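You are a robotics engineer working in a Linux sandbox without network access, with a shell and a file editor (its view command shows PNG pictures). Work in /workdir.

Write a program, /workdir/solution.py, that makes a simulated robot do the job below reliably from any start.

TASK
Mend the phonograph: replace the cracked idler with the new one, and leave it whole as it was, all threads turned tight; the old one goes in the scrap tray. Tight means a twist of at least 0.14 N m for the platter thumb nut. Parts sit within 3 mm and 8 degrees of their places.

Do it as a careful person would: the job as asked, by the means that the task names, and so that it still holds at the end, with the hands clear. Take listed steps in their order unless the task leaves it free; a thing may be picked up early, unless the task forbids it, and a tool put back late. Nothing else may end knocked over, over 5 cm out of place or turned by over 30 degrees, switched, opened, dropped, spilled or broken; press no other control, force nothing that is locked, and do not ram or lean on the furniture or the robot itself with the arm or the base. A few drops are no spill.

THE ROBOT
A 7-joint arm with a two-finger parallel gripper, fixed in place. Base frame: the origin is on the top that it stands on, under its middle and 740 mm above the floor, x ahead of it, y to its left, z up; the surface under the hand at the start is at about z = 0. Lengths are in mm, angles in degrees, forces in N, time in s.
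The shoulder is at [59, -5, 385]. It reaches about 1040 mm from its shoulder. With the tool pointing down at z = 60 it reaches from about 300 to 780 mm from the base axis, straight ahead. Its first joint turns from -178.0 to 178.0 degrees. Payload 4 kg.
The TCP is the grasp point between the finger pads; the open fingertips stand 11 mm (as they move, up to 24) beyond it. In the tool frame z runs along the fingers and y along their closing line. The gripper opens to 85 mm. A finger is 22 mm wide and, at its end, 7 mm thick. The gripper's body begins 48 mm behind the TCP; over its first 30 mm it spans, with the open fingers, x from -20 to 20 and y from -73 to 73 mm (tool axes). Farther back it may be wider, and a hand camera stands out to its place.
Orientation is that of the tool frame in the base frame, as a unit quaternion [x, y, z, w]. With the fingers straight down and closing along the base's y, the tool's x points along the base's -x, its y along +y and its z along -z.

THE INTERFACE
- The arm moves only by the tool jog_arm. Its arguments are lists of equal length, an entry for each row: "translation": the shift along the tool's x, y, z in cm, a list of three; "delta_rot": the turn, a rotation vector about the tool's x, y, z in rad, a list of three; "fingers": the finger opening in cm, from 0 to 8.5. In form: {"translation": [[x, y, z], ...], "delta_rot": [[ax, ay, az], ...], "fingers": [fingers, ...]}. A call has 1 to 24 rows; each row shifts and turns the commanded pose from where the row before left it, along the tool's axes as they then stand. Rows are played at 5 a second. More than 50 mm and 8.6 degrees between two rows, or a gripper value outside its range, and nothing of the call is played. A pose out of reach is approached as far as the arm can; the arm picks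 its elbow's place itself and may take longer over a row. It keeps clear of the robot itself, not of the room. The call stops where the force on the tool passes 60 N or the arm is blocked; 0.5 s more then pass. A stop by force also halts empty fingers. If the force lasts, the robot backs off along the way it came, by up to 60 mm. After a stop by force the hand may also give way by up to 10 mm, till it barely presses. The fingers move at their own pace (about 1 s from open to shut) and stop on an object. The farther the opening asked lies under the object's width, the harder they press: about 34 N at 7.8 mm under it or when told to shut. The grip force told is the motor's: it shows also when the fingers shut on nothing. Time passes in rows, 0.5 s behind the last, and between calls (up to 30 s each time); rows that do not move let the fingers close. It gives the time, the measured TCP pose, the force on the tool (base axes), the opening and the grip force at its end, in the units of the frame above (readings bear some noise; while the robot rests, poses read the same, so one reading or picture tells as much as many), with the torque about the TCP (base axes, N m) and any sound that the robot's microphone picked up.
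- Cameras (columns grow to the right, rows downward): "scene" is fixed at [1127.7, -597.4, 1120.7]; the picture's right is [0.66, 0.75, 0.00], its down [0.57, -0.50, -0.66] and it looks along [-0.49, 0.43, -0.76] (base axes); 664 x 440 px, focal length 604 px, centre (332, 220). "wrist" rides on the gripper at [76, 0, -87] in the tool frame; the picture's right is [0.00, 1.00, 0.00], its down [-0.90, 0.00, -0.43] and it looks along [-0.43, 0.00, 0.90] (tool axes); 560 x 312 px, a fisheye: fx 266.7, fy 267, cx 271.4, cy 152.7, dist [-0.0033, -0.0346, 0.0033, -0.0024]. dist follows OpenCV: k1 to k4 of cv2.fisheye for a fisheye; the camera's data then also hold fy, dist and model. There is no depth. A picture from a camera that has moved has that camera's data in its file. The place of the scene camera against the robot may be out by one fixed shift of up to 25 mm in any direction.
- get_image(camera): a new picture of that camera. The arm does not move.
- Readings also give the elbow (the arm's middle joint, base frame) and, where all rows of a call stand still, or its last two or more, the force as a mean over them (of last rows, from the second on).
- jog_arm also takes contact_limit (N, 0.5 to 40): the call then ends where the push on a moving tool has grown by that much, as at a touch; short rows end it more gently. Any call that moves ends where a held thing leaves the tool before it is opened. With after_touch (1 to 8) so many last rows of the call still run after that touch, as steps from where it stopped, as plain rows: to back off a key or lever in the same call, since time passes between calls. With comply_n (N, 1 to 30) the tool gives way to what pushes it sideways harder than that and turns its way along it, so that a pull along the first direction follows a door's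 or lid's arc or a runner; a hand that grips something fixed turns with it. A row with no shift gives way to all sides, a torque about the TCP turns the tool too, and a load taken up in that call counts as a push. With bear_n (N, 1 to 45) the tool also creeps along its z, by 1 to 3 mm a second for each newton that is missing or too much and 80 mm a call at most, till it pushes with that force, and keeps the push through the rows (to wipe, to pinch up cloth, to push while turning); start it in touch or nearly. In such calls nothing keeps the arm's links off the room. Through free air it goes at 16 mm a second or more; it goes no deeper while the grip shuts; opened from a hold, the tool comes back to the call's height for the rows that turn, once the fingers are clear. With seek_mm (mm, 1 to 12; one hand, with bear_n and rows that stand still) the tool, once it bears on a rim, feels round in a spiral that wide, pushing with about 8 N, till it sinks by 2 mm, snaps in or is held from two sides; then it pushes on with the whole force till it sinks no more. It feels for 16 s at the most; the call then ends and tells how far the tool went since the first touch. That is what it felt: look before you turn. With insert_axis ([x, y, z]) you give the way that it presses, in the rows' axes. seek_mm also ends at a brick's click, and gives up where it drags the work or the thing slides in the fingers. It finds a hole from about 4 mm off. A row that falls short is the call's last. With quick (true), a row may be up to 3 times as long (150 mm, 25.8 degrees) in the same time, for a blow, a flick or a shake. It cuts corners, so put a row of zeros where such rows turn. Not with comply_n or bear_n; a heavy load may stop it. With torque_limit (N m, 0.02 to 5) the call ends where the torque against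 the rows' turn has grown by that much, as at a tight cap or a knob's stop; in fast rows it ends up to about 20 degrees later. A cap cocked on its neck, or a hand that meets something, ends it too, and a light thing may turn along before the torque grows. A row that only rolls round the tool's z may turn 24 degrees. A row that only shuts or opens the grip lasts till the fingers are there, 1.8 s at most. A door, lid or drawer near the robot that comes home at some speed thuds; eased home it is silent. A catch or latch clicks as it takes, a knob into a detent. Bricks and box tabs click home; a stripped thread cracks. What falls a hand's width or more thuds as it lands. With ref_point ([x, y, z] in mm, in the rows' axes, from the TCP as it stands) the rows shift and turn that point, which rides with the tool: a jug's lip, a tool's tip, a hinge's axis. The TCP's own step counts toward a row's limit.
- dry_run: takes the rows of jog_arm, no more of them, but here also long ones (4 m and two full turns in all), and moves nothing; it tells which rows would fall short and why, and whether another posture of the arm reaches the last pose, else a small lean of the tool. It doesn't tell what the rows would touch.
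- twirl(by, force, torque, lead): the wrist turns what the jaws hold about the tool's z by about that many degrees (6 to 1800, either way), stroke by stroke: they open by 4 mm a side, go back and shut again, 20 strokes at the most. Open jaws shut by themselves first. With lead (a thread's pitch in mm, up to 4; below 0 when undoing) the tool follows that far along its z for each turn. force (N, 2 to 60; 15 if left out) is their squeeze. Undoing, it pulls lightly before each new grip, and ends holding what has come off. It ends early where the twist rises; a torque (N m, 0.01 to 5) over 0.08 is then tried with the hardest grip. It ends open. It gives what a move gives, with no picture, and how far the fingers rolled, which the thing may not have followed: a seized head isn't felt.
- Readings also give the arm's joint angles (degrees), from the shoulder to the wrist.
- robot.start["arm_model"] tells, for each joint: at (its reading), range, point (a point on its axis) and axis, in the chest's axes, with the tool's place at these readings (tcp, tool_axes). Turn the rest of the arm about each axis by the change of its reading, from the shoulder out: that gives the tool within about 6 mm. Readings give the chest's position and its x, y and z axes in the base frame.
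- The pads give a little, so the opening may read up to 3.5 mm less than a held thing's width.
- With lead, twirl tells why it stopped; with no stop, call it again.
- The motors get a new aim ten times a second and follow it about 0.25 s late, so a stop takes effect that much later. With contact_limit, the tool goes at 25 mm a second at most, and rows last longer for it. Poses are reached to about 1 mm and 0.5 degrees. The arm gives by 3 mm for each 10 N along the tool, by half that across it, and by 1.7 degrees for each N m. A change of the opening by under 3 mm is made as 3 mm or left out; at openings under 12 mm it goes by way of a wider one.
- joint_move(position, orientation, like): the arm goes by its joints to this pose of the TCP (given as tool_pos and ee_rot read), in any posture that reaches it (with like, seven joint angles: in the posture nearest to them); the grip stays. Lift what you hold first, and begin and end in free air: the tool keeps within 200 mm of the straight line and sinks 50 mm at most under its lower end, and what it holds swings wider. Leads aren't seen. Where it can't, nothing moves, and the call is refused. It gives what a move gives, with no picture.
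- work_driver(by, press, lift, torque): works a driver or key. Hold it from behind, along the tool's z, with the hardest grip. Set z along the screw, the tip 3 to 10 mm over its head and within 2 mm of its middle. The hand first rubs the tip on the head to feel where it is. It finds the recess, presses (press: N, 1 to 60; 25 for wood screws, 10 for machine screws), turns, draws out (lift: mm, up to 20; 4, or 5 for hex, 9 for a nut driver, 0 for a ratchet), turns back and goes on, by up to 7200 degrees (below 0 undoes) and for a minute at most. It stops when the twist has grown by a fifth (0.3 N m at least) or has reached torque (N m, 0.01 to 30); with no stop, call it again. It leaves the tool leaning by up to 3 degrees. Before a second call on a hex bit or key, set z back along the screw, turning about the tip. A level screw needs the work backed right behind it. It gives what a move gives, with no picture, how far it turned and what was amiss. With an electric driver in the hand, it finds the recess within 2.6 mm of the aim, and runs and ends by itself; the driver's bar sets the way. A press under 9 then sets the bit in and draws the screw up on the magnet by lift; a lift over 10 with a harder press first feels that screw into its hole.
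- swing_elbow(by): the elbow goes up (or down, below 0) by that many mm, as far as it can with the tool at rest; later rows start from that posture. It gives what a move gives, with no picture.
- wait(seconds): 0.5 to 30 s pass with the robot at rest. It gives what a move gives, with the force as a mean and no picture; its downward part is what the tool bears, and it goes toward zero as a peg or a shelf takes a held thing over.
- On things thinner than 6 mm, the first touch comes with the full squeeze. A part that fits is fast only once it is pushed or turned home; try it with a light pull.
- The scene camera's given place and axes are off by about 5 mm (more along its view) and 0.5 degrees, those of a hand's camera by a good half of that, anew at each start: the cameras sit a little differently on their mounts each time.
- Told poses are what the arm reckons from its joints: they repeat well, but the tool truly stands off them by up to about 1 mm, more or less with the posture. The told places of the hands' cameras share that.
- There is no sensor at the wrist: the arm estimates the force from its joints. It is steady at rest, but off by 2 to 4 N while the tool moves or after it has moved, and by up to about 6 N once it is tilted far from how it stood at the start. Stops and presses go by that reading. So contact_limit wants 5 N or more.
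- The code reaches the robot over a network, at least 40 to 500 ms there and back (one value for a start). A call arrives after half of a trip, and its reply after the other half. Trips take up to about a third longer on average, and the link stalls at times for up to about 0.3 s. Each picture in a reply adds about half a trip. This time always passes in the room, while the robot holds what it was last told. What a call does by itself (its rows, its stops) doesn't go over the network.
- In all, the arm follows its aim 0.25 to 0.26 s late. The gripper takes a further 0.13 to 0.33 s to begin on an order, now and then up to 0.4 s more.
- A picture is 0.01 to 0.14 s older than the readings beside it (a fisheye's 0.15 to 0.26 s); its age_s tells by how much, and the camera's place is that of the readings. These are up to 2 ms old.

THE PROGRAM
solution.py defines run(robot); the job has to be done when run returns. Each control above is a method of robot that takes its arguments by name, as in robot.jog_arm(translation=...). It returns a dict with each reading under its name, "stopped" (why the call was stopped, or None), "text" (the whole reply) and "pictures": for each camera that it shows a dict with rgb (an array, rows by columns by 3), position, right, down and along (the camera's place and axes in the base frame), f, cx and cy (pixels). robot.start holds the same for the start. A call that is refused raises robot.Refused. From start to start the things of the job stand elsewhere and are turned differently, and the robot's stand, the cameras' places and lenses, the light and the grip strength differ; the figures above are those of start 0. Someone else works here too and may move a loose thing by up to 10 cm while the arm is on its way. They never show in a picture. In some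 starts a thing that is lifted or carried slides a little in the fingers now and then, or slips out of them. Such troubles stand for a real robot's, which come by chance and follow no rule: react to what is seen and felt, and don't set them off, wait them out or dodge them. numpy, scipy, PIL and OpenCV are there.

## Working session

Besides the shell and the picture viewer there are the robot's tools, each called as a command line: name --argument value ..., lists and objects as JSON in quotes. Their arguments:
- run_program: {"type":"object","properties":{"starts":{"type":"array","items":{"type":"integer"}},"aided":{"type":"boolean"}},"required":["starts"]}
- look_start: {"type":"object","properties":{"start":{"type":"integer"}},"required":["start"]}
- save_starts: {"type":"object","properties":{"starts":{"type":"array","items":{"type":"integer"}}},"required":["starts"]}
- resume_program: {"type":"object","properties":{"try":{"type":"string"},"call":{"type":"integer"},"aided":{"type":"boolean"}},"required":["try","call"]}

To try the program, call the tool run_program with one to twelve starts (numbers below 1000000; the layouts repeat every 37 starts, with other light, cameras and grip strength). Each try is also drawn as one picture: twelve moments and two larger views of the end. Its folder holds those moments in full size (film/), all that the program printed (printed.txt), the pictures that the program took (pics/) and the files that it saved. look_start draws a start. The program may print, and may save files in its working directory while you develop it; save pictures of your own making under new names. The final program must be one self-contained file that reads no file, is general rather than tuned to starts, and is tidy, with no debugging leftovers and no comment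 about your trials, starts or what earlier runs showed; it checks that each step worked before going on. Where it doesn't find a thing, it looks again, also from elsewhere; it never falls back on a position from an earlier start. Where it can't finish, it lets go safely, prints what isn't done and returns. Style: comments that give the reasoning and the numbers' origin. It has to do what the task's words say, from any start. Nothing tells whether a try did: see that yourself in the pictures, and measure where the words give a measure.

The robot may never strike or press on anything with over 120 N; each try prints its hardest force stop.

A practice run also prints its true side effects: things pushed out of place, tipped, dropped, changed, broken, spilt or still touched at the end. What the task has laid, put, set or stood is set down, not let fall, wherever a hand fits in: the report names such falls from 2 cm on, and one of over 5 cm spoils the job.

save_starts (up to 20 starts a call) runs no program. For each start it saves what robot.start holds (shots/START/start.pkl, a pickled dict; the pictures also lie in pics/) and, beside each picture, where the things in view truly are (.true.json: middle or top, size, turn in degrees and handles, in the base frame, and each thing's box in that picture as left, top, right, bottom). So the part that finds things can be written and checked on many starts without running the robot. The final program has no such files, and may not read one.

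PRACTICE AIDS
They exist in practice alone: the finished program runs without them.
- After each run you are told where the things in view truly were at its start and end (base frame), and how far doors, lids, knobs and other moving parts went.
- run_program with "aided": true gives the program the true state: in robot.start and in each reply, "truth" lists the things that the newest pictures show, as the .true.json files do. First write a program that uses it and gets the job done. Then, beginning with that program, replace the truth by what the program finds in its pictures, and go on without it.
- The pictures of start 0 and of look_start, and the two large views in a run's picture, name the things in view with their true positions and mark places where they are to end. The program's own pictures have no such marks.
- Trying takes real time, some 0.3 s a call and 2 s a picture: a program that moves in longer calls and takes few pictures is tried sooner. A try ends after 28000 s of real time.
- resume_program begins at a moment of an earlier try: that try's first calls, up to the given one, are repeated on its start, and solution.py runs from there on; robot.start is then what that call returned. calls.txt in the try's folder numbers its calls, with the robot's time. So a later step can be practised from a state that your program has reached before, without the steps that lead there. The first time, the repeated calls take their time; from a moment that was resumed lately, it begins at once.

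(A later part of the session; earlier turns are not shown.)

```bash
cd /workdir && cat src/d_find.py; cat oj.py; cat lg.sh chk.sh elb.py ed.py
```

```text
# ----------------------------------------------------------------- the things
# Each spot_* function scores a level view for its thing: about 1 where the thing
# stands alone, under 0.5 elsewhere.  The radii are those of the things, with a gap
# where a slanting view shows their sides.

def off_table(rgb):
    return ramp(warmth(rgb), -0.28, -0.16)


def brass(rgb):
    return ramp(warmth(rgb), 0.15, 0.4)


def yellow(rgb):
    return ramp(yellowness(rgb), 0.17, 0.25) * ramp(warmth(rgb), 0.1, 0.2)


def brown(rgb):
    return ramp(redness(rgb), 0.06, 0.16) * (1 - yellow(rgb))


def spot_deck(rgb, step):
    """The platter's mat, an evenly dark disc on the cream plate, with the deck's red
    case round it; the robot's dark foot has no red near."""
    light = lightness(rgb)
    mat = ring_mean(light, 45, 72, step)
    spread = np.sqrt(np.maximum(ring_mean(light ** 2, 45, 72, step) - mat ** 2, 0))
    red = ring_mean(ramp(redness(rgb), 0.3, 0.5), 90, 190, step)
    return ((ring_mean(light, 86, 100, step) - mat - 1.5 * spread) / 0.7
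            + 0.5 * ramp(np.nan_to_num(red), 0, 0.02) - 0.25)


def spot_platter(rgb, step):
    return ring_mean(off_table(rgb), 40, 83, step) - ring_mean(off_table(rgb), 88, 108, step)


def spot_nut(rgb, step):
    return ring_mean(brass(rgb), 0, 11, step) - 1.5 * ring_mean(brass(rgb), 24, 32, step)


def spot_collar(rgb, step):
    """The brass ring at the spindle's foot; the spindle hides a quarter of it."""
    return 1.2 * ring_mean(brass(rgb), 6, 10, step) - 1.5 * ring_mean(brass(rgb), 15, 20, step)


def spot_cap(rgb, step):
    return (ring_mean(off_table(rgb) - brass(rgb), 0, 6, step)
            - 1.5 * ring_mean(off_table(rgb), 15, 22, step))


def spot_new_idler(rgb, step):
    """Black and steel but for its bush, with a tyre darker than the table round it."""
    island = (ring_mean(off_table(rgb) - brass(rgb), 9, 19, step)
              - ring_mean(off_table(rgb), 32, 40, step))
    tyre = ring_mean(lightness(rgb), 30, 38, step) - ring_mean(lightness(rgb), 17, 23, step)
    return 0.65 * island + 0.35 * ramp(tyre, 0.1, 0.35)


def spot_old_idler(rgb, step):
    return ring_mean(brown(rgb), 10, 17, step) - ring_mean(brown(rgb), 28, 36, step)


def spot_tray(rgb, step):
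    """A yellow 120 x 100 rectangle at any turn, whose floor may glare nearly white.  Cells
    out of sight or behind the cracked idler count for nothing, so the edges that do show
    fix its place."""
    tray = np.maximum(yellow(rgb), glare(rgb))
    votes = np.nan_to_num(tray - (1 - tray) * (1 - brown(rgb))).astype(np.float32)
    cells = grid((0, 0), 80, step, 0)[..., :2]
    shapes = [ramp(abs(cells @ unit(yaw)), 62, 58) * ramp(abs(cells @ unit(yaw + 90)), 52, 48)
              for yaw in range(0, 180, 10)]
    covered = np.max([cv2.filter2D(votes, -1, s / s.sum()) for s in shapes], axis=0)
    return 1.1 * covered - 2 * ring_mean(np.nan_to_num(tray), 90, 105, step)


def sheen(rgb):
    """Sets bare steel off from the table whether it mirrors the sky or the hand."""
    return warmth(rgb) + 0.5 * lightness(rgb)


@dataclass(frozen=True)
class Thing:
    """Sizes in mm, measured in pictures and by touch.  Heights count from its foot."""
    name: str
    radius: float
    height: float
    spot: object
    level: float           # the height at which `spot` looks
    rims: tuple = ()
    mark: Mark = None
    width: float = 0.0     # where the fingers take it
    tips: float = 2.3      # how high the fingertips then stay


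MAT = Rim(79.5, 32, darkness, (0, 120))
DECK = Thing("deck", 175, 130, spot_deck, 95, (Rim(MAT.radius, 95, darkness, MAT.arc),))
COLLAR = Thing("collar", 11.5, 5, spot_collar, 5, (Rim(11.5, 5, goldness, (0, 130)),))
TRAY = Thing("scrap tray", 80, 22, spot_tray, 17)
PLATTER = Thing("platter", 85, 48, spot_platter, 32, (MAT,), width=38, tips=34.5)
NUT = Thing("thumb nut", 14, 17, spot_nut, 14,
            (Rim(12.7, 14.8, warmth, (100, 180)), Rim(13.3, 0.5, warmth, (0, 80))),
            Mark(goldness, 13, 9, 16.5, 0.27), width=28)
CAP = Thing("cap", 8, 11, spot_cap, 10, (Rim(8, 10.3, sheen),),
            Mark(blueness, 10.3, 5, 11, 0.03, plain=3), width=16)
# The idlers' rims and marks lie between face and tyre; their bushes stand 2.5 mm higher.
NEW_IDLER = Thing("new idler", 22, 12, spot_new_idler, 9, (Rim(16.3, 9.4, lightness),),
                  Mark(lightness, 10, 12, 19, 0.25), width=44)
OLD_IDLER = Thing("cracked idler", 22, 12, spot_old_idler, 9, (Rim(16, 10, warmth),),
                  Mark(warmth, 9, 12, 19, 0.2), width=44)

TRAY_FLOOR = 4.0
# The height of each part's foot in the whole phonograph.
SEAT = {DECK: 0.0, COLLAR: 58.0, PLATTER: 63.0, NUT: 111.0,
        OLD_IDLER: 63.0, NEW_IDLER: 63.0, CAP: 75.0}
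ON_STUD = (OLD_IDLER, NEW_IDLER, CAP)
# How much higher it stands when it is set on top of its pin.
ON_TOP = {PLATTER: 55.5, NUT: 11.0, OLD_IDLER: 19.5, NEW_IDLER: 19.5, CAP: 8.0}


def spot(view, thing, near, within, allowed=None):
    """The best score for a thing within that distance of `near`, and its foot there."""
    step = float(np.clip(min(thing.radius / 12, within / 60), 1.5, 4))
    points = grid(near, within + thing.radius + 25, step, near[2] + thing.level)
    score = np.nan_to_num(thing.spot(view.colours(points), step))
    score *= np.linalg.norm(points[..., :2] - near[:2], axis=-1) <= within
    if allowed:
        score *= allowed(points)
    score = ndimage.gaussian_filter(np.maximum(score, 0), 0.7)
    best = np.unravel_index(score.argmax(), score.shape)
    return score[best], at(points[best], near[2])


def mat_colour(views, spindle):
    """The mat is grey, so it tells the camera's colour cast and the light's strength."""
    points = grid(spindle, 70, 4, SEAT[PLATTER] + MAT.height)
    radius = np.linalg.norm(points[..., :2] - spindle[:2], axis=-1)
    ring = (radius > 45) & (radius < 70)
    return np.nanmedian([view.colours(points)[ring] for view in views], axis=(0, 1))


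def fallen_platter(views, near, mat_light):
    """The foot and axis of the platter however it lies, or None: a circle is fitted to
    the lines of sight that graze the mat, which is the largest patch of dark grey."""
    points, eyes, rays = grid(near, 260, 2, 70), [np.zeros((0, 3))], [np.zeros((0, 3))]
    for view in views:
        rgb = cv2.GaussianBlur(view.colours(points), (3, 3), 0)
        grey = (abs(warmth(rgb)) < 0.17) & (abs(redness(rgb)) < 0.12)
        dark = lightness(rgb) < mat_light + 0.4
        patches, count = ndimage.label(ndimage.binary_opening(grey & dark, np.ones((7, 7))))
        if count:
            mat = patches == 1 + np.bincount(patches.ravel())[1:].argmax()
            outline = cv2.convexHull(cv2.findNonZero(np.uint8(mat)))
            hull = cv2.fillConvexPoly(np.uint8(mat), outline, 1)
            in_sight = ndimage.minimum_filter(np.isfinite(rgb[..., 0]), 13, mode="constant")
            rays.append(points[mat & in_sight & ~ndimage.binary_erosion(hull)] - view.position)
            eyes.append(np.tile(view.position, (len(rays[-1]), 1)))
    eyes, rays = np.concatenate(eyes), np.concatenate(rays)
    if len(rays) < 200:
        return None
    middle, axis = np.median(eyes + rays, axis=0), UP
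    for scale in (20, 5, 1.5):
        middle, axis, spokes = fit_circle(eyes, rays, MAT.radius, middle, axis, scale)
    # Most of the outline has to fit, and two thirds of the circle have to be seen.
    fitting = spokes[abs(np.linalg.norm(spokes, axis=1) - MAT.radius) < 3]
    sectors = np.unique(np.degrees(np.arctan2(fitting[:, 1], fitting[:, 0])) // 15)
    log("fallen platter", middle, axis, len(fitting) / len(rays), len(sectors))  # DEV
    if len(fitting) < 0.6 * len(rays) or len(sectors) < 16 or not 20 < middle[2] < 180:
        return None
    return middle - MAT.height * axis, axis


def idler_on_edge(views, room, near, mat_light):
    """The foot of the new idler if it stands on its tyre or leans steeply, or None.  It is
    then a patch blacker than the mat that scores 0.27 at least, as does the platter's hub."""
    def black(rgb):
        return ramp(mat_light - lightness(rgb), 0.2, 0.6) * (redness(rgb) < 0.2)

    points = grid(near, 350, 2.5, 20)
    patch = overlay(views, black, points, room.hides)
    score = np.nan_to_num(ring_mean(patch, 0, 23, 2.5) - 2 * ring_mean(patch, 30, 40, 2.5))
    by_hub = room.highest(room.heights(), 25) == PLATTER.height
    score *= room.sample(room.top & (room.leeway > 10) & ~by_hub, points)
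    return at(points.reshape(-1, 3)[score.argmax()], 0) if score.max() > 0.2 else None


def idler_pose(views, part, foot):
    """The foot and axis of an idler seen near `foot`, from its rim in several views."""
    rim, axis = part.rims[0], UP
    for window in (7, 4, 2.5, 2):
        eyes, rays, middle = [], [], foot + rim.height * axis
        for view in views:
            normals, offsets = rim.edges(view, foot, window, axis)
            edge = middle + normals * (rim.radius + offsets)[:, None]
            rays.extend(edge[np.isfinite(offsets)] - view.position)
            eyes.extend([view.position] * (len(rays) - len(eyes)))
        if len(rays) < 60:
            break
        middle, axis, _ = fit_circle(np.array(eyes), np.array(rays), rim.radius,
                                     middle, axis, window / 4)
        foot = middle - rim.height * axis
    return foot, axis


def upside_down(views, part, foot):
    """Turned over, the idler stands on its bush, with its face 2.5 mm higher.  The nut
    and the cap show their 5 mm holes, 0.65 darker at least; their tops vary by 0.1."""
    if part is NEW_IDLER:
        log("idler height", *idler_pose(views, part, foot))  # DEV
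        return idler_pose(views, part, foot)[0][2] > foot[2] + 1.2
    points = grid(foot, 12, 0.5, foot[2] + part.height)
    light = overlay(views, lightness, points)
    depth = np.nan_to_num(ring_mean(light, 4.5, 6, 0.5) - ring_mean(light, 0, 2, 0.5))
    middle = np.linalg.norm(points[..., :2] - foot[:2], axis=-1) < part.radius / 4
    log("hole", depth[middle].max())  # DEV
    return depth[middle].max() > 0.35


def calibrate(views, spindle):
    """Fit the hand camera's mount to the mat's edge as seen from several heights and
    sides.  Returns the mount, the spindle's place and the share of the edge that fits."""
    level = SEAT[PLATTER] + MAT.height
    # How far off the mount may be (mm, rad), the place (free) and the mat's radius.
    spread = np.r_[4, 4, 8, 0.008, 0.008, 0.008, 1e3, 1e3, 0.5]
    start = values = np.r_[np.zeros(6), spindle[:2], MAT.radius]
    for window in (14, 5, 2.5):
        foot, rays, looked = at(values[6:8], SEAT[PLATTER]), [], 0
        for view in views:
            view.set_mount(values[:6])
            normals, offsets = MAT.edges(view, foot, window)
            edge = at(foot, level) + normals * (MAT.radius + offsets)[:, None]
            rays.append((edge[np.isfinite(offsets)] - view.position) @ view.axes.T)
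            looked += len(offsets)

        def misfit(x):
            gaps = []
            for view, own in zip(views, rays):
                view.set_mount(x[:6])
                ways = own @ view.axes
                edge = view.position + ways * (level - view.position[2]) / ways[:, 2:]
                gaps.append(np.linalg.norm(edge[:, :2] - x[6:8], axis=1) - x[8])
            return np.concatenate([(x - start) / spread, *gaps])

        fit = optimize.least_squares(misfit, values, loss="soft_l1", f_scale=0.3,
                                     x_scale=np.minimum(spread, 4))
        values = fit.x
    return values[:6], values[6:8], np.sum(np.abs(fit.fun[9:]) < 1) / max(looked, 1)


class Room:
    """A height map of the table: bare top, low things, the deck, and all the rest,
    which counts as tall: the leaflet, the robot's stand, and what lies off the table."""

    STEP, LOW, PLATE, TALL = 5.0, 22.0, 58.0, 300.0
    # The deck as boxes in mm from the spindle, x towards the tonearm (middle, half sizes,
    # top): its case, the motor's shaft with the idler's stud, the spindle, the tonearm.
    BOXES = (((30, 0), (138, 106), PLATE), ((-40, -35), (12, 20), 83),
             ((0, 0), (6, 6), 119), ((130, 0), (12, 86), 122))

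    def __init__(self, views, places, scene):
        self.places = places
        self.points = grid((400, 0), 900, self.STEP, 0)
        # One clear sight of the top is enough: in other views something may hide it.
        bare = np.any([cv2.blur((warmth(v.colours(self.points)) < -0.22) * 1.0, (3, 3)) > 0.6
                       for v in views], axis=0)

        def misfit(yaw):
            """The deck is turned the way that leaves bare top round it and none within it."""
            outside = self.beyond(self.BOXES[0], yaw)
            return 2 * bare[outside < 0].mean() - bare[(outside > 15) & (outside < 40)].mean()

        self.yaw = min(range(0, 360, 2), key=misfit)
        outside = self.beyond(self.BOXES[0], self.yaw)
        # Seen from aside, the deck hides up to 45 mm of the top round it.
        rest = ~bare & (outside > 45)
        if TRAY in places:
            rest &= self.distance(places[TRAY]) > TRAY.radius + 5
        # No loose part but the tray is 65 mm (13 cells) across.
        tall = ndimage.minimum_filter(rest, 13, mode="nearest")
        tall = ndimage.binary_dilation(tall, np.ones((3, 3)), 10, rest)
        self.deck = np.max([b[2] * (self.beyond(b, self.yaw) < 0) for b in self.BOXES], axis=0)
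        self.fixed = np.select([self.deck > 0, tall, ~bare], [self.deck, self.TALL, self.LOW], 0.0)
        # Where things are looked for: the top round the deck, but for the robot's dark foot.
        self.top = ((outside > 0) & ~ndimage.minimum_filter(tall, 5)
                    & (self.distance(np.zeros(2)) > 250))
        self.leeway = self.clearance(tall)
        # No wall stands on the side from which the scene camera overlooks the table.
        sights = (self.points + s * (scene.position - self.points) for s in np.linspace(0, 1, 50))
        self.open_air = tall & ~np.any([self.sample(self.leeway > 20, p) for p in sights], axis=0)

    def beyond(self, box, yaw):
        """How far each cell lies outside one of the deck's boxes."""
        offsets = (self.points[..., :2] - self.places[DECK][:2]) @ np.c_[unit(yaw), unit(yaw + 90)]
        return np.max(np.abs(offsets - box[0]) - box[1], axis=-1)

    def distance(self, place):
        return np.linalg.norm(self.points[..., :2] - place[:2], axis=-1)

    def clearance(self, blocked):
        """How far each cell lies from the nearest blocked one."""
        return ndimage.distance_transform_edt(~blocked) * self.STEP

    def sample(self, values, points):
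        cells = np.rint((points[..., :2] - self.points[0, 0, :2]) / self.STEP).astype(int)
        cells = np.clip(cells, 0, len(values) - 1)
        return values[cells[..., 0], cells[..., 1]]

    def on_table(self, points):
        return self.sample(self.top, points)

    def hides(self, eye, points):
        """Whether the deck's case or its tonearm stands in a line of sight."""
        hidden = np.zeros(points.shape[:-1], bool)
        for z in (self.PLATE - 1, 105, 120):
            share = (z - points[..., 2:]) / (eye[2] - points[..., 2:])
            passing = points + (eye - points) * share
            hidden |= (points[..., 2] < z) & (self.sample(self.deck, passing) >= z)
        return hidden

    def heights(self, without=None):
        """The map with the loose things at their present places, one of them left out."""
        heights = self.fixed.copy()
        if without in self.places:
            own = self.distance(self.places[without]) < without.radius + 12
            heights[own & (heights <= self.LOW)] = 0
        for thing, foot in self.places.items():
            if thing not in (without, DECK):
                distance = self.distance(foot)
                # The platter is lower round its hub, the tray within its walls.
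                tops = np.select([(thing is PLATTER) & (distance > PLATTER.width / 2 + 3),
                                  (thing is TRAY) & (distance < 48)],
                                 [MAT.height, TRAY_FLOOR], thing.height)
                heights = np.maximum(heights, (foot[2] + tops) * (distance < thing.radius))
        return heights

    def highest(self, heights, radius):
        """For each cell, the highest thing on the table within that distance."""
        cells = 2 * int(radius / self.STEP + 0.5) + 1
        return cv2.dilate(np.where(heights < self.TALL, heights, 0),
                          cv2.getStructuringElement(cv2.MORPH_ELLIPSE, (cells, cells)))
# offline job rebuilt from a saved state
import sys,glob,json,warnings,os,re,pickle,zlib,base64; warnings.simplefilter('ignore')
exec(''.join(open(f'src/{n}.py').read() for n in ('a_head','b_arm','c_view','d_find','e_job','z_dev')))
from plot import grid as mont
def log(*a): pass
SCENE[0]=np.array([1100,-500,900.])
THINGS={t.name:t for t in list(globals().values()) if isinstance(t,Thing)}
def view(run,call):
    d=pickle.load(open(f'runs/{run}/view_{call}.bin','rb')); p=d['pic']; p['rgb']=cv2.imdecode(np.frombuffer(p['rgb'],np.uint8),1)
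    v=View(p,d['mount'],d['gains'],d['hand']); v.d=d; return v
def calls(run,kind='view'): return sorted(int(f.split('_')[-1][:-4]) for f in glob.glob(f'runs/{run}/{kind}_*.bin'))
class R: start=None
def job_at(run,call):
    k=[c for c in calls(run,'state') if c<=call][-1]
    job=restore(R,base64.b64encode(open(f'runs/{run}/state_{k}.bin','rb').read()),k)
    v=view(run,[c for c in calls(run) if c<=call][-1]); job.places.clear(); job.places.update({THINGS[n]:p for n,p in v.d['places'].items()}); job.hold=None
    return job
def cases(pat='02[57]_*'):
    out=[]; seen=set()
    for r in sorted(glob.glob('runs/'+pat)):
        for m in re.finditer(r'(\d+) LANDED ([a-z ]+) \((?:array\()?\[(.*?)\]\)?, (\d+)\) near \[(.*?)\]',open(r+'/log.txt').read()):
            c=np.array(eval(m[3]),float); key=(r,tuple(c))
            if key not in seen and c[2]>0: out.append((r[5:],int(m[1]),THINGS[m[2]],c,int(m[4]),at(eval(m[5]),0)))
            seen.add(key)
    return out
def far(r,k): return [view(r,j) for j in calls(r) if k-9<=j<=k]
def close(r,k): return [view(r,j) for j in calls(r) if k<j<=k+7][:3]
def ortho(v,c,half,res,z): return np.nan_to_num(v.colours(grid(c,half,res,z))).clip(0,255).astype(np.uint8)[::-1,::-1,::-1].copy()
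#!/bin/bash
# lg.sh run [from] [to]
grep -v truth runs/$1/log.txt | sed 's/stopped in row \([0-9]*\): \(.\{0,40\}\).*/STOP\1 \2/' | awk -v a=${2:-0} -v b=${3:-9999} '($1+0)>=a && ($1+0)<=b' | cut -c1-${W:-170}
#!/bin/bash
# chk.sh NNN : twist and felt tops of a dev batch
for d in runs/$1_start*; do echo -n "${d##*_start}: twist $(grep -h 'twist held' $d/log.txt | awk '{printf "%s ", $4}') tops $(grep -h ' top \[' $d/log.txt | sed 's/.*top \[[^,]*, [^,]*, \([^]]*\)\].*/\1/' | tr '\n' ' ') $(grep -c 'heard: snap' $d/log.txt) snap; "; echo; done
import re,glob,os,sys,numpy as np
for d in sorted(sum((glob.glob(f'runs/{p}_start*') for p in sys.argv[1:]),[])):
    if not os.path.exists(d+'/trace.txt'): continue
    R=[]
    for l in open(d+'/trace.txt'):
        m=re.match(r'(\d+) (\w+) t=\S+ p=(\[.*?\]) j=(\[.*?\]) e=(\[.*?\])',l)
        if m:
            p,j,e=map(lambda s:np.array(eval(s)),m.groups()[2:]); u=p[:2]-[60,0]; u/=np.linalg.norm(u); w=e[:2]-[60,0]
            R.append((int(m[1]),u[0]*w[1]-u[1]*w[0],e[2]))
    R=np.array(R); k=abs(R[:,1]).argmax()
    print(f"{d[5:]}: {R[k,1]:.0f}@{R[k,0]:.0f},z{R[k,2]:.0f} p90={np.percentile(abs(R[:,1]),90):.0f}",end=' | ')
A='src/a_head.py';B='src/b_arm.py';C='src/c_view.py';D='src/d_find.py';J='src/e_job.py'
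def sub(f,a,b):
    s=open(f).read(); assert s.count(a)==1,(f,a,s.count(a)); open(f,'w').write(s.replace(a,b))
def between(f,a,b,new):
    s=open(f).read(); assert s.count(a)==1,(a,s.count(a)); i=s.index(a); k=s.index(b,i+1); open(f,'w').write(s[:i]+new+s[k:])
```

```bash
cd /workdir && python elb.py 057; echo; python elb.py 048; echo; ls runs/057_start10 | head -30; W=150 ./lg.sh 057_start10 | head -120
```

```text
057_start10: -225@194,z561 p90=151 | 057_start121: -403@201,z318 p90=383 | 057_start13: -261@46,z571 p90=184 | 057_start158: -233@127,z505 p90=119 | 057_start195: -287@128,z442 p90=113 | 057_start47: -244@127,z477 p90=114 | 057_start59: -234@44,z611 p90=184 | 057_start7: -271@44,z572 p90=176 | 057_start84: -253@127,z441 p90=116 | 

calls.txt
film
film.png
log.txt
pics
printed.txt
room.png
solution.py
state_0.bin
state_140.bin
state_162.bin
state_190.bin
state_216.bin
state_240.bin
state_253.bin
state_264.bin
state_35.bin
state_96.bin
trace.txt
view_10.bin
view_104.bin
view_106.bin
view_108.bin
view_110.bin
view_112.bin
view_115.bin
view_117.bin
view_119.bin
view_12.bin
view_121.bin
  0 == look over the table t= 0.0
  0 best deck 1.04 [747.9, -12.0, 0.0]
 12 best deck 1.17 [739.81, -30.46, 0.0]
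 24 calibrated [2.51, 3.03, -0.06] [-0.05, -0.2, 0.57] [734.55, -31.93] 0.96 [0.87, 1.03, 1.14]
 35 best scrap tray 1.04 [406.9, 19.0, 0.0]
 35 best new idler 0.93 [340.23, 177.67, 0.0]
 35 == take off the thumb nut t= 72.6
 38 measure deck [734.59, -31.78, 0.0] 1.0 last [734.55, -31.93, 0.0] tcp [735.1, -31.7, 191.8] [-11.4, 65.1, -29.6, 41.7, 27.4, 78.0, -11.0]
 44 stroke [734.6, -31.4, 138.1] [-1.1, -1.2, 1.8] 0.11 27.8 30.6 111.7
 51 stroke [734.5, -31.5, 139.6] [-4.9, -0.6, 2.2] 0.06 28.1 30.9 131.8
 58 stroke [734.5, -31.6, 140.3] [-5.6, -0.1, 0.5] 0.22 27.8 30.8 150.5
 65 stroke [734.6, -31.5, 140.7] [-5.4, 0.7, 0.9] 0.11 27.8 29.8 169.7
 72 stroke [734.4, -31.5, 141.3] [-4.7, 1.6, 1.4] 0.0 28.1 30.8 189.1
 79 stroke [735.0, -31.6, 141.8] [-3.7, -0.8, 0.3] 0.09 27.8 30.8 208.1
 86 stroke [733.6, -30.6, 142.1] [-4.3, 3.4, -0.3] 0.02 28.1 30.9 227.9
 93 stroke [735.1, -31.9, 144.5] [-4.8, 0.9, 1.3] 0.15 27.8 30.0 247.6
 95 lift 10 True [735.3, -31.6, 166.2] 10.3 [-0.8, -0.2, -1.4] -2.7 27.8
 96 STOPPED jog_arm STOP9 the held thing left the tool; the comman
 96 TROUBLE a move fell short: STOP9 the held thing left the tool; the comman
 96 == trouble t= 254.2
112 marks thumb nut 0.65 [343.5, 58.75, 0.0] 0.23 [840.5, -9.5, 58.0] 0.29 [714.5, -112.75, 95.0] 0.0 [751.25, -13.0, 111.0]
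112 best thumb nut 0.4 [548.81, 4.25, 0.0]
123 marks thumb nut 0.51 [347.56, -23.46, 0.0] 0.2 [779.81, -121.46, 58.0] 0.31 [825.31, -28.71, 95.0] 0.01 [713.31, -42.71, 111.0]
123 best thumb nut 0.31 [548.81, 2.75, 0.0]
134 marks thumb nut 0.37 [442.46, 68.83, 0.0] 0.23 [853.71, -29.17, 58.0] 0.12 [795.96, -48.42, 95.0] 0.01 [750.46, -23.92, 111.0]
134 best thumb nut 0.74 [553.31, -0.25, 0.0]
134 found thumb nut 1 [553.31, -0.25, 0.0] [0.0, 0.0, 1.0]
140 salvage thumb nut [553.31, -0.25, 0.0] [0.0, 0.0, 1.0] -135.0 -16 -16.0 short 51.95 0.0
140 TROUBLE the fingers missed the fallen thumb nut
140 == trouble t= 347.3
156 marks thumb nut 0.37 [437.5, 67.0, 0.0] 4.7 [638.75, 40.75, 58.0] 0.31 [652.75, 16.25, 95.0] 0.02 [736.75, -55.5, 111.0]
156 found thumb nut 4.7 [638.75, 40.75, 58.0] [0.0, 0.0, 1.0]
162 STOPPED jog_arm STOP2 the held thing left the tool; the comman
162 salvage thumb nut [638.75, 40.75, 58.0] [0.0, 0.0, 1.0] 0.0 20 20.0 short 53.91 0.0
162 TROUBLE the fingers missed the fallen thumb nut
162 == trouble t= 390.5
178 marks thumb nut 0.47 [464.75, 57.5, 0.0] 0.11 [813.0, 19.0, 58.0] 0.41 [641.5, -26.5, 95.0] 0.01 [737.75, -49.25, 111.0]
178 best thumb nut 0.44 [674.81, 145.25, 0.0]
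189 marks thumb nut 0.56 [347.56, -23.46, 0.0] 0.19 [828.81, 8.04, 58.0] 0.28 [823.56, -28.71, 95.0] 0.02 [755.31, -21.71, 111.0]
189 best thumb nut 0.31 [548.81, 5.75, 0.0]
190 STOPPED jog_arm STOP8 the arm was blocked (forearm on somethin
190 TROUBLE a move fell short: STOP8 the arm was blocked (forearm on somethin
190 == trouble t= 451.5
204 marks thumb nut 0.26 [458.5, 2.25, 0.0] 0.27 [661.5, -92.25, 58.0] 0.1 [771.75, 19.75, 95.0] 0.0 [287.0, -248.0, 111.0]
204 best thumb nut 0.59 [553.31, -0.25, 0.0]
215 marks thumb nut 0.49 [347.56, -16.46, 0.0] 0.2 [662.56, -93.46, 58.0] 0.26 [823.56, -28.71, 95.0] 0.02 [732.56, -53.21, 111.0]
215 best thumb nut 0.3 [548.81, 2.75, 0.0]
216 STOPPED jog_arm STOP7 the arm was blocked (upper arm on someth
216 TROUBLE a move fell short: STOP7 the arm was blocked (upper arm on someth
216 == trouble t= 505.4
230 marks thumb nut 0.52 [466.5, -11.25, 0.0] 5.38 [638.0, 41.25, 58.0] 0.32 [688.75, -109.25, 95.0] 0.04 [751.75, -41.0, 111.0]
230 found thumb nut 5.38 [638.0, 41.25, 58.0] [0.0, 0.0, 1.0]
236 salvage thumb nut [638.0, 41.25, 58.0] [0.0, 0.0, 1.0] 15.0 12 12.0 short 42.18 29.2
237 lift 34.68 True [626.9, 37.2, 156.5] 29.4 [5.1, -0.6, -20.6] 0 28.5
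240 TROUBLE the thumb nut does not come free
240 == trouble t= 553.1
246 measure deck [723.07, -32.01, 0.0] 0.98 last [734.59, -31.78, 0.0] tcp [735.1, -31.7, 191.7] [-13.1, 66.1, -35.9, 42.0, 33.2, 78.7, -13.3]
248 measure deck [723.16, -31.96, 0.0] 0.98 last [723.07, -32.01, 0.0] tcp [723.1, -31.9, 192.2] [-14.4, 64.1, -36.0, 46.9, 33.0, 76.4, -14.7]
253 TROUBLE the fingers missed the thumb nut
253 == trouble t= 574.5
259 measure deck [722.92, -32.1, 0.0] 0.98 last [723.16, -31.96, 0.0] tcp [723.7, -32.7, 192.3] [9.3, 62.3, 36.1, 48.7, -32.5, 76.6, 15.1]
264 TROUBLE the fingers missed the thumb nut
264 == trouble t= 597.2
```

```bash
cd /workdir && grep -n "swing_elbow" -B1 -A1 runs/057_start84/trace.txt | cut -c1-230; cat build.py
```

```text
101-125 jog_arm t=277.5 p=[749.6, -17.7, 149.3] j=[-2.9, 50.3, -2.4, 92.2, 30.6, 3.5, -29.5] e=[383.0, -22.1, 653.9] f=[-0.6, 2.4, -0.8] m=[-0.44, -0.19, -0.33] w=32.4 g=0.1 
102:127 swing_elbow t=282.3 p=[749.6, -17.7, 148.7] j=[-37.2, 83.2, -82.1, 90.6, 113.9, 63.9, -63.3] e=[386.0, -261.0, 441.1] f=[0.6, 2.7, -0.7] m=[-0.36, 0.01, -0.29] w=32.4 g=0.1 
103-128 jog_arm t=285.3 p=[781.2, -18.2, 103.6] j=[-34.3, 87.8, -79.8, 83.3, 116.7, 60.2, -60.6] e=[401.0, -245.9, 406.9] f=[-0.1, 3.1, -1.2] m=[-0.38, -0.04, -0.28] w=32.4 g=0.0 
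--
105-131 jog_arm t=288.0 p=[780.9, -18.5, 123.6] j=[-34.7, 85.9, -80.5, 83.8, 114.8, 60.6, -60.2] e=[399.1, -247.9, 421.1] f=[0.7, 2.3, -1.1] m=[-0.28, 0.08, -0.19] w=15.6 g=37.0 
106:132 swing_elbow t=292.9 p=[781.5, -18.1, 124.1] j=[-3.2, 55.7, -3.0, 85.0, 24.8, 5.2, -23.1] e=[406.9, -25.0, 621.9] f=[1.9, 1.9, 0.8] m=[-0.3, 0.38, -0.17] w=15.6 g=36.8 
107-133 jog_arm t=294.0 p=[781.1, -18.8, 133.8] j=[-3.6, 54.7, -3.7, 85.0, 24.8, 6.3, -22.9] e=[401.9, -27.0, 628.0] f=[-1.8, 0.0, -2.4] m=[-0.03, -0.4, -0.2] w=15.6 g=37.0 
import sys,re,base64
# build.py final | dev [extra python text] | resume run call file
src=''.join(open(f'src/{n}.py').read() for n in ('a_head','b_arm','c_view','d_find','e_job'))
mode=sys.argv[1]
if mode=='final':
    src=''.join(l for l in src.splitlines(True) if not l.rstrip().endswith('# DEV'))
else:
    src+=open('src/z_dev.py').read()
    if mode=='dev': src+='\n'+'\n'.join(sys.argv[2:])+'\n'
    else:
        blob=base64.b64encode(open(f'runs/{sys.argv[2]}/state_{sys.argv[3]}.bin','rb').read()).decode()
        src+='\n'+open(sys.argv[4]).read()+f'\ndef _run(robot): experiment(restore(robot,"{blob}",{sys.argv[3]}))\n'
open('solution.py','w').write(src); compile(src,'solution.py','exec')
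```

```bash
cd /workdir && awk '$1>=96 && $1<=240' runs/057_start10/trace.txt | sed 's/ f=.*w=/ w=/' | cut -c1-200 | awk 'NR%1==0' | head -110
```

```text
96 jog_arm t=254.2 p=[645.1, 42.3, 163.0] j=[-19.4, 62.1, -52.4, 72.7, 49.6, 67.7, 89.9] e=[406.1, -130.0, 586.1] w=0.0 g=17.8 stopped in row 9: the held thing left the tool; the commanded pose is now
98 jog_arm t=256.8 p=[644.8, 42.2, 163.0] j=[-19.4, 62.1, -52.4, 72.6, 49.5, 67.8, 90.0] e=[406.1, -130.0, 586.1] w=15.9 g=0.1 
99 jog_arm t=257.9 p=[645.1, 42.7, 200.8] j=[-19.5, 59.3, -53.7, 70.8, 47.2, 71.5, 91.6] e=[395.9, -126.9, 603.9] w=15.9 g=0.1 
100 jog_arm t=259.1 p=[644.9, 42.5, 200.4] j=[-19.4, 59.3, -53.6, 70.8, 47.2, 71.5, 91.6] e=[395.9, -126.9, 603.9] w=15.9 g=0.1 
101 jog_arm t=261.6 p=[644.9, 42.6, 200.3] j=[-19.4, 59.3, -53.6, 70.8, 47.2, 71.5, 91.6] e=[395.9, -126.9, 603.9] w=85.1 g=0.0 
102 jog_arm t=263.1 p=[644.7, 40.1, 230.5] j=[-19.7, 57.4, -54.6, 68.5, 45.1, 75.1, 93.1] e=[388.1, -125.9, 615.9] w=85.1 g=0.1 
103 jog_arm t=265.1 p=[644.8, 39.7, 229.8] j=[-21.0, 59.4, -59.3, 68.3, 49.3, 77.3, 113.9] e=[392.9, -137.0, 604.1] w=85.1 g=0.1 
105 jog_arm t=269.0 p=[644.9, 39.9, 229.7] j=[-16.3, 54.1, -44.7, 68.3, 36.9, 71.7, 48.9] e=[383.0, -101.9, 635.1] w=85.1 g=0.1 
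107 jog_arm t=273.0 p=[645.0, 40.6, 229.5] j=[-9.5, 49.5, -28.1, 68.9, 23.2, 67.0, -15.1] e=[373.1, -59.0, 660.0] w=85.1 g=0.1 
109 jog_arm t=277.0 p=[645.2, 40.3, 229.2] j=[-2.2, 47.0, -12.0, 69.3, 9.6, 64.6, -78.1] e=[365.9, -17.1, 673.1] w=85.1 g=0.0 
111 jog_arm t=281.0 p=[645.0, 40.3, 229.5] j=[6.8, 46.1, 5.9, 69.8, -4.7, 64.3, -140.7] e=[362.0, 30.8, 676.0] w=85.1 g=0.1 
113 jog_arm t=285.8 p=[659.5, -10.0, 380.1] j=[2.6, 42.4, 9.0, 48.9, -5.8, 88.9, -140.6] e=[343.9, 6.8, 695.1] w=85.1 g=0.0 
114 jog_arm t=287.4 p=[659.5, -10.1, 379.7] j=[2.4, 42.5, 9.0, 48.6, -6.0, 89.1, -140.8] e=[345.1, 6.9, 694.0] w=85.1 g=0.2 
116 jog_arm t=291.3 p=[659.4, -10.1, 379.6] j=[-3.6, 43.1, -6.6, 47.8, 4.6, 89.4, -74.2] e=[346.1, -24.1, 693.1] w=85.1 g=0.0 
118 jog_arm t=295.3 p=[659.7, -10.0, 379.9] j=[-8.4, 44.4, -19.7, 47.2, 13.7, 90.3, -7.1] e=[349.0, -49.1, 687.0] w=85.1 g=0.0 
120 jog_arm t=299.3 p=[659.9, -9.7, 379.6] j=[-13.4, 46.6, -34.6, 46.9, 24.4, 91.9, 59.9] e=[354.1, -77.1, 676.1] w=85.1 g=0.0 
122 jog_arm t=303.3 p=[659.6, -10.2, 379.6] j=[-17.6, 49.4, -48.6, 47.2, 34.7, 94.1, 127.1] e=[359.0, -103.0, 662.0] w=85.1 g=0.2 
124 jog_arm t=312.2 p=[383.7, -103.1, 379.4] j=[-67.9, 13.8, -60.4, 103.5, 12.6, 70.1, 130.2] e=[88.0, -90.8, 794.9] w=85.1 g=0.1 
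125 jog_arm t=313.7 p=[383.8, -103.1, 379.4] j=[-67.8, 13.8, -60.4, 103.4, 12.6, 70.1, 130.2] e=[88.0, -90.8, 794.9] w=85.1 g=0.0 
127 jog_arm t=317.7 p=[383.4, -104.1, 379.7] j=[-56.2, 10.1, -44.2, 103.6, 7.3, 69.4, 63.9] e=[92.9, -62.1, 800.1] w=85.1 g=0.1 
129 jog_arm t=321.7 p=[384.0, -103.8, 380.3] j=[-48.6, 8.8, -35.1, 103.7, 5.4, 69.2, -6.0] e=[95.1, -50.1, 801.1] w=85.1 g=0.0 
131 jog_arm t=325.4 p=[383.9, -103.9, 380.1] j=[-39.7, 7.7, -24.7, 104.2, 3.5, 68.8, -75.7] e=[96.7, -38.9, 802.0] w=85.1 g=0.0 
133 jog_arm t=329.4 p=[383.7, -103.6, 380.2] j=[-31.7, 6.9, -15.7, 104.5, 2.4, 68.7, -146.6] e=[98.9, -30.9, 803.1] w=85.1 g=0.0 
135 jog_arm t=336.9 p=[383.7, -103.7, 380.1] j=[-31.7, 7.0, -15.8, 104.5, 2.4, 68.7, -146.6] e=[98.9, -30.9, 803.1] w=44.4 g=0.0 
136 jog_arm t=341.5 p=[540.8, -12.8, 81.1] j=[-24.6, 50.0, -21.4, 110.3, 13.2, 12.9, -136.0] e=[348.9, -139.0, 656.9] w=44.4 g=0.0 
138 jog_arm t=343.9 p=[542.6, -12.0, 75.6] j=[-24.1, 50.8, -21.0, 110.0, 13.1, 12.3, -135.9] e=[354.0, -138.0, 653.0] w=44.4 g=0.1 stopped in row 4: the force on the tool changed by as much as was ask
139 jog_arm t=345.0 p=[541.9, -12.6, 77.6] j=[-24.3, 50.5, -21.1, 110.1, 13.0, 12.6, -135.8] e=[351.9, -137.9, 653.9] w=44.4 g=0.0 
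140 jog_arm t=347.3 p=[542.0, -12.8, 77.9] j=[-24.3, 50.5, -21.1, 110.1, 13.0, 12.6, -135.8] e=[351.9, -137.9, 653.9] w=0.0 g=20.8 
142 jog_arm t=349.7 p=[542.0, -13.0, 78.5] j=[-24.4, 50.4, -21.2, 110.1, 13.0, 12.6, -135.7] e=[352.1, -139.0, 655.0] w=15.5 g=0.1 
143 jog_arm t=351.1 p=[541.2, -12.4, 133.1] j=[-26.3, 43.6, -24.1, 109.7, 10.2, 19.9, -134.7] e=[316.0, -132.9, 690.9] w=15.9 g=0.1 
144 jog_arm t=352.4 p=[541.2, -12.5, 200.5] j=[-29.6, 36.2, -28.9, 107.2, 8.2, 30.1, -134.7] e=[271.0, -127.0, 726.1] w=15.9 g=0.0 
145 jog_arm t=354.9 p=[541.4, -12.4, 199.6] j=[-29.6, 36.3, -28.9, 107.1, 8.2, 30.1, -134.6] e=[271.0, -127.0, 726.1] w=85.1 g=0.0 
146 jog_arm t=357.2 p=[645.4, -28.7, 179.2] j=[-11.1, 51.2, -16.4, 72.0, 15.1, 59.0, -143.8] e=[380.2, -67.8, 650.1] w=85.1 g=0.2 
147 jog_arm t=358.9 p=[645.8, -29.7, 179.7] j=[-9.8, 50.8, -13.6, 71.9, 12.3, 58.9, -152.2] e=[379.9, -61.0, 652.1] w=85.1 g=0.1 
149 jog_arm t=362.9 p=[644.6, -29.4, 179.0] j=[-17.9, 53.8, -30.8, 72.0, 28.1, 61.6, -90.6] e=[379.0, -109.8, 636.0] w=85.1 g=0.0 
151 jog_arm t=366.9 p=[645.6, -29.8, 179.6] j=[-24.4, 58.8, -46.9, 71.2, 42.5, 67.4, -27.1] e=[383.1, -154.0, 607.1] w=85.1 g=0.1 
153 jog_arm t=370.9 p=[645.5, -29.7, 179.5] j=[-28.6, 64.2, -60.5, 71.5, 54.9, 73.6, 38.3] e=[386.0, -187.9, 572.8] w=85.1 g=0.0 
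155 jog_arm t=374.8 p=[645.1, -29.4, 179.8] j=[-30.9, 69.4, -71.2, 71.4, 64.2, 79.9, 106.4] e=[391.0, -210.0, 538.1] w=85.1 g=0.1 
157 jog_arm t=378.6 p=[645.2, -29.5, 179.9] j=[-30.9, 69.4, -71.2, 71.4, 64.1, 79.9, 106.4] e=[391.0, -210.0, 538.1] w=44.4 g=0.1 
158 jog_arm t=384.0 p=[617.5, 38.7, 137.5] j=[-21.5, 50.8, -40.2, 103.8, 72.4, 30.6, -60.7] e=[359.1, -124.9, 653.9] w=44.4 g=0.1 
160 jog_arm t=386.7 p=[620.4, 40.1, 129.2] j=[-20.6, 51.7, -39.1, 103.4, 73.3, 29.9, -61.5] e=[365.1, -122.0, 647.9] w=44.4 g=0.4 stopped in row 5: the force on the tool changed by as much as was aske
161 jog_arm t=387.8 p=[620.0, 39.6, 131.3] j=[-20.8, 51.5, -39.3, 103.5, 73.0, 30.0, -61.3] e=[362.9, -122.0, 649.8] w=44.4 g=0.1 
162 jog_arm t=390.5 p=[621.5, 36.2, 138.3] j=[-21.1, 50.6, -39.4, 103.7, 72.9, 30.0, -61.1] e=[358.0, -122.3, 655.1] w=0.0 g=25.0 stopped in row 2: the held thing left the tool; the commanded pose is 
164 jog_arm t=392.9 p=[621.8, 35.9, 138.6] j=[-21.1, 50.6, -39.4, 103.7, 72.9, 30.0, -61.1] e=[358.0, -123.0, 654.8] w=15.9 g=0.0 
165 jog_arm t=394.2 p=[621.4, 36.2, 193.5] j=[-24.8, 46.1, -45.7, 101.9, 63.2, 36.0, -51.8] e=[329.1, -132.1, 680.0] w=15.9 g=0.0 
166 jog_arm t=395.3 p=[621.9, 35.2, 200.1] j=[-25.3, 45.7, -46.5, 101.5, 62.2, 36.7, -50.7] e=[325.9, -133.9, 681.8] w=15.9 g=0.0 
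167 jog_arm t=397.7 p=[621.7, 35.5, 199.7] j=[-25.2, 45.7, -46.5, 101.5, 62.2, 36.7, -50.7] e=[325.9, -133.9, 681.8] w=85.1 g=0.1 
168 jog_arm t=399.9 p=[694.9, 90.1, 179.6] j=[-9.7, 65.9, -50.5, 55.2, 46.6, 75.9, -22.6] e=[434.8, -72.2, 561.0] w=85.1 g=0.1 
169 jog_arm t=404.9 p=[695.1, 89.9, 180.0] j=[-13.6, 72.8, -70.0, 55.2, 64.5, 84.1, 114.7] e=[446.8, -102.9, 515.1] w=85.1 g=0.1 
171 jog_arm t=408.6 p=[695.2, 90.0, 180.0] j=[-11.8, 69.6, -61.3, 54.6, 56.5, 80.7, 45.4] e=[442.1, -89.1, 536.1] w=85.1 g=0.0 
173 jog_arm t=412.6 p=[695.4, 89.6, 180.0] j=[-9.8, 66.1, -50.9, 54.9, 46.8, 76.2, -22.7] e=[436.0, -73.0, 559.9] w=85.1 g=0.1 
175 jog_arm t=416.6 p=[694.9, 89.8, 179.4] j=[-6.3, 62.4, -38.3, 55.6, 35.3, 71.8, -90.1] e=[428.2, -48.1, 582.9] w=85.1 g=0.0 
177 jog_arm t=420.6 p=[694.6, 89.9, 180.6] j=[-1.6, 59.2, -24.3, 56.1, 22.4, 68.5, -155.7] e=[419.9, -15.9, 602.2] w=85.1 g=0.1 
179 jog_arm t=425.3 p=[660.1, -10.1, 379.5] j=[-10.6, 44.8, -25.8, 47.8, 18.1, 90.2, -153.1] e=[347.8, -60.1, 684.9] w=85.1 g=0.1 
180 jog_arm t=426.9 p=[660.2, -10.3, 379.5] j=[-10.7, 45.2, -25.9, 47.1, 17.9, 90.8, -152.8] e=[350.0, -61.0, 683.0] w=85.1 g=0.0 
182 jog_arm t=430.9 p=[660.0, -10.4, 379.6] j=[-14.7, 47.3, -38.8, 47.0, 27.6, 92.5, -85.8] e=[355.0, -84.1, 673.0] w=85.1 g=0.0 
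184 jog_arm t=434.8 p=[660.1, -10.2, 379.5] j=[-18.2, 50.5, -52.6, 46.8, 38.2, 95.4, -18.2] e=[363.2, -108.0, 656.0] w=85.1 g=0.1 
186 jog_arm t=438.8 p=[659.8, -10.9, 379.8] j=[-20.5, 53.6, -63.5, 46.7, 46.6, 98.3, 50.1] e=[371.0, -125.9, 639.0] w=85.1 g=0.1 
188 jog_arm t=442.8 p=[659.6, -11.2, 379.4] j=[-21.8, 57.1, -74.4, 46.7, 55.7, 102.0, 119.0] e=[380.9, -140.0, 618.1] w=85.1 g=0.0 
190 jog_arm t=451.5 p=[486.1, -58.9, 377.2] j=[-52.4, 46.7, -89.6, 88.4, 47.0, 91.0, 96.8] e=[235.0, -245.9, 677.9] w=85.1 g=0.0 stopped in row 8: the arm was blocked (forearm on something outside); t
192 jog_arm t=453.3 p=[486.2, -59.0, 377.3] j=[-52.3, 46.7, -89.5, 88.3, 47.0, 91.0, 96.8] e=[235.0, -245.9, 677.9] w=85.1 g=0.0 
193 jog_arm t=454.4 p=[486.2, -58.9, 377.3] j=[-52.3, 46.7, -89.5, 88.3, 47.0, 91.0, 96.8] e=[235.0, -245.9, 677.9] w=85.1 g=0.0 
194 jog_arm t=457.5 p=[574.8, 40.2, 179.9] j=[-30.0, 66.1, -73.4, 87.8, 64.5, 76.0, 94.0] e=[386.1, -199.9, 561.1] w=85.1 g=0.0 
195 jog_arm t=459.0 p=[574.7, 40.2, 180.1] j=[-30.1, 66.3, -73.8, 87.8, 64.9, 76.3, 97.5] e=[386.0, -199.9, 559.1] w=85.1 g=0.1 
197 jog_arm t=463.0 p=[574.5, 40.2, 180.2] j=[-27.4, 59.3, -62.4, 88.1, 55.4, 67.6, 30.6] e=[375.0, -172.9, 605.1] w=85.1 g=0.1 
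199 jog_arm t=467.0 p=[574.6, 40.4, 180.4] j=[-22.1, 52.0, -47.8, 88.5, 42.8, 59.0, -33.0] e=[362.0, -129.9, 647.1] w=85.1 g=0.0 
201 jog_arm t=470.9 p=[574.7, 39.9, 180.3] j=[-13.5, 46.1, -30.3, 89.0, 27.2, 52.2, -93.5] e=[351.0, -76.2, 679.1] w=85.1 g=0.0 
203 jog_arm t=474.9 p=[575.8, 40.3, 180.4] j=[-2.6, 42.6, -11.6, 89.4, 10.5, 48.8, -152.6] e=[343.1, -18.9, 694.9] w=85.1 g=0.1 
205 jog_arm t=479.7 p=[659.6, -10.2, 379.5] j=[-4.8, 43.3, -9.6, 47.7, 6.7, 89.5, -147.5] e=[346.0, -29.2, 692.0] w=85.1 g=0.0 
206 jog_arm t=481.2 p=[659.6, -10.4, 380.6] j=[-4.7, 43.3, -9.6, 47.6, 6.7, 89.7, -147.5] e=[346.0, -29.2, 692.0] w=85.1 g=0.1 
208 jog_arm t=485.2 p=[659.9, -10.8, 380.1] j=[-10.0, 44.8, -24.1, 47.3, 16.9, 90.6, -80.7] e=[348.9, -57.1, 685.1] w=85.1 g=0.1 
210 jog_arm t=489.2 p=[659.8, -10.6, 380.4] j=[-14.6, 47.3, -38.0, 46.8, 26.7, 92.6, -13.1] e=[355.0, -83.9, 673.0] w=85.1 g=0.0 
212 jog_arm t=493.1 p=[660.0, -10.1, 380.4] j=[-18.3, 50.5, -52.7, 46.9, 38.1, 95.2, 53.8] e=[363.1, -109.0, 656.9] w=85.1 g=0.0 
214 jog_arm t=496.9 p=[660.2, -10.8, 379.9] j=[-20.4, 53.9, -64.0, 46.3, 47.1, 98.7, 122.2] e=[372.2, -125.9, 636.9] w=85.1 g=0.0 
216 jog_arm t=505.4 p=[526.0, -42.7, 378.4] j=[-43.7, 41.3, -73.4, 80.9, 39.1, 85.9, 107.6] e=[250.9, -196.0, 705.0] w=85.1 g=0.1 stopped in row 7: the arm was blocked (upper arm on something outside)
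218 jog_arm t=507.2 p=[526.0, -40.3, 380.2] j=[-43.3, 40.7, -72.9, 80.9, 38.6, 85.7, 108.0] e=[250.1, -191.9, 708.0] w=85.1 g=0.2 
219 jog_arm t=508.3 p=[526.0, -40.3, 380.2] j=[-43.3, 40.7, -72.9, 80.9, 38.6, 85.7, 108.0] e=[250.1, -191.9, 708.0] w=85.1 g=0.1 
220 jog_arm t=511.6 p=[695.2, -3.7, 180.8] j=[-20.6, 67.6, -58.0, 57.3, 53.4, 77.9, 113.9] e=[419.1, -144.0, 550.1] w=85.1 g=0.1 
221 jog_arm t=513.1 p=[696.0, -3.7, 181.1] j=[-20.7, 67.8, -58.5, 57.2, 53.7, 78.1, 117.4] e=[419.1, -145.0, 548.9] w=85.1 g=0.0 
223 jog_arm t=517.1 p=[694.7, -4.3, 181.1] j=[-18.0, 64.1, -47.5, 57.3, 43.6, 74.0, 49.5] e=[415.9, -123.1, 573.1] w=85.1 g=0.1 
225 jog_arm t=521.1 p=[694.8, -4.7, 181.6] j=[-13.5, 60.3, -33.0, 57.1, 30.1, 70.1, -16.2] e=[411.9, -91.1, 596.1] w=85.1 g=0.1 
227 jog_arm t=525.1 p=[695.0, -4.5, 180.0] j=[-8.4, 57.6, -19.1, 58.2, 17.5, 66.5, -81.7] e=[408.9, -57.1, 612.0] w=85.1 g=0.1 
229 jog_arm t=529.1 p=[694.6, -4.5, 180.2] j=[-1.6, 55.9, -2.6, 59.0, 2.4, 64.9, -145.3] e=[408.0, -14.7, 621.1] w=85.1 g=0.0 
231 jog_arm t=532.8 p=[694.7, -4.4, 179.8] j=[-1.6, 56.3, -2.6, 58.2, 2.3, 65.8, -145.2] e=[408.9, -14.8, 619.0] w=43.7 g=0.1 
232 jog_arm t=538.7 p=[625.4, 36.7, 139.4] j=[-21.2, 53.0, -39.4, 92.6, 46.4, 38.6, -19.1] e=[367.9, -126.9, 641.1] w=43.7 g=0.1 
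234 jog_arm t=541.8 p=[628.5, 38.9, 123.1] j=[-20.1, 54.6, -37.9, 92.2, 47.2, 37.0, -19.9] e=[376.9, -123.0, 632.0] w=44.0 g=0.3 stopped in row 8: the force on the tool changed by as much as was asked
235 jog_arm t=542.9 p=[628.3, 38.6, 124.8] j=[-20.2, 54.5, -38.1, 92.1, 47.0, 37.5, -19.5] e=[377.3, -124.1, 633.0] w=44.0 g=1.1 
236 jog_arm t=544.9 p=[626.3, 44.9, 127.1] j=[-20.5, 54.6, -39.3, 92.0, 46.7, 38.0, -17.7] e=[377.0, -126.0, 631.8] w=29.2 g=30.9 
237 jog_arm t=547.2 p=[626.9, 37.2, 156.5] j=[-22.1, 52.1, -41.3, 90.9, 44.1, 41.9, -14.9] e=[363.0, -130.8, 647.0] w=28.5 g=30.7 
238 jog_arm t=549.1 p=[620.3, 41.7, 144.6] j=[-22.0, 53.3, -41.3, 91.5, 44.4, 41.3, -13.4] e=[368.0, -131.8, 640.0] w=27.4 g=30.8 stopped in row 5: the force on the tool changed by as much as was aske
239 jog_arm t=551.7 p=[620.7, 41.7, 145.5] j=[-22.1, 53.1, -41.1, 91.7, 44.3, 40.9, -13.6] e=[367.1, -132.1, 641.1] w=43.7 g=0.1 
240 jog_arm t=553.1 p=[622.4, 40.6, 204.4] j=[-23.3, 47.9, -44.1, 89.4, 39.5, 47.4, -11.6] e=[340.9, -129.1, 669.9] w=44.0 g=0.1 
```

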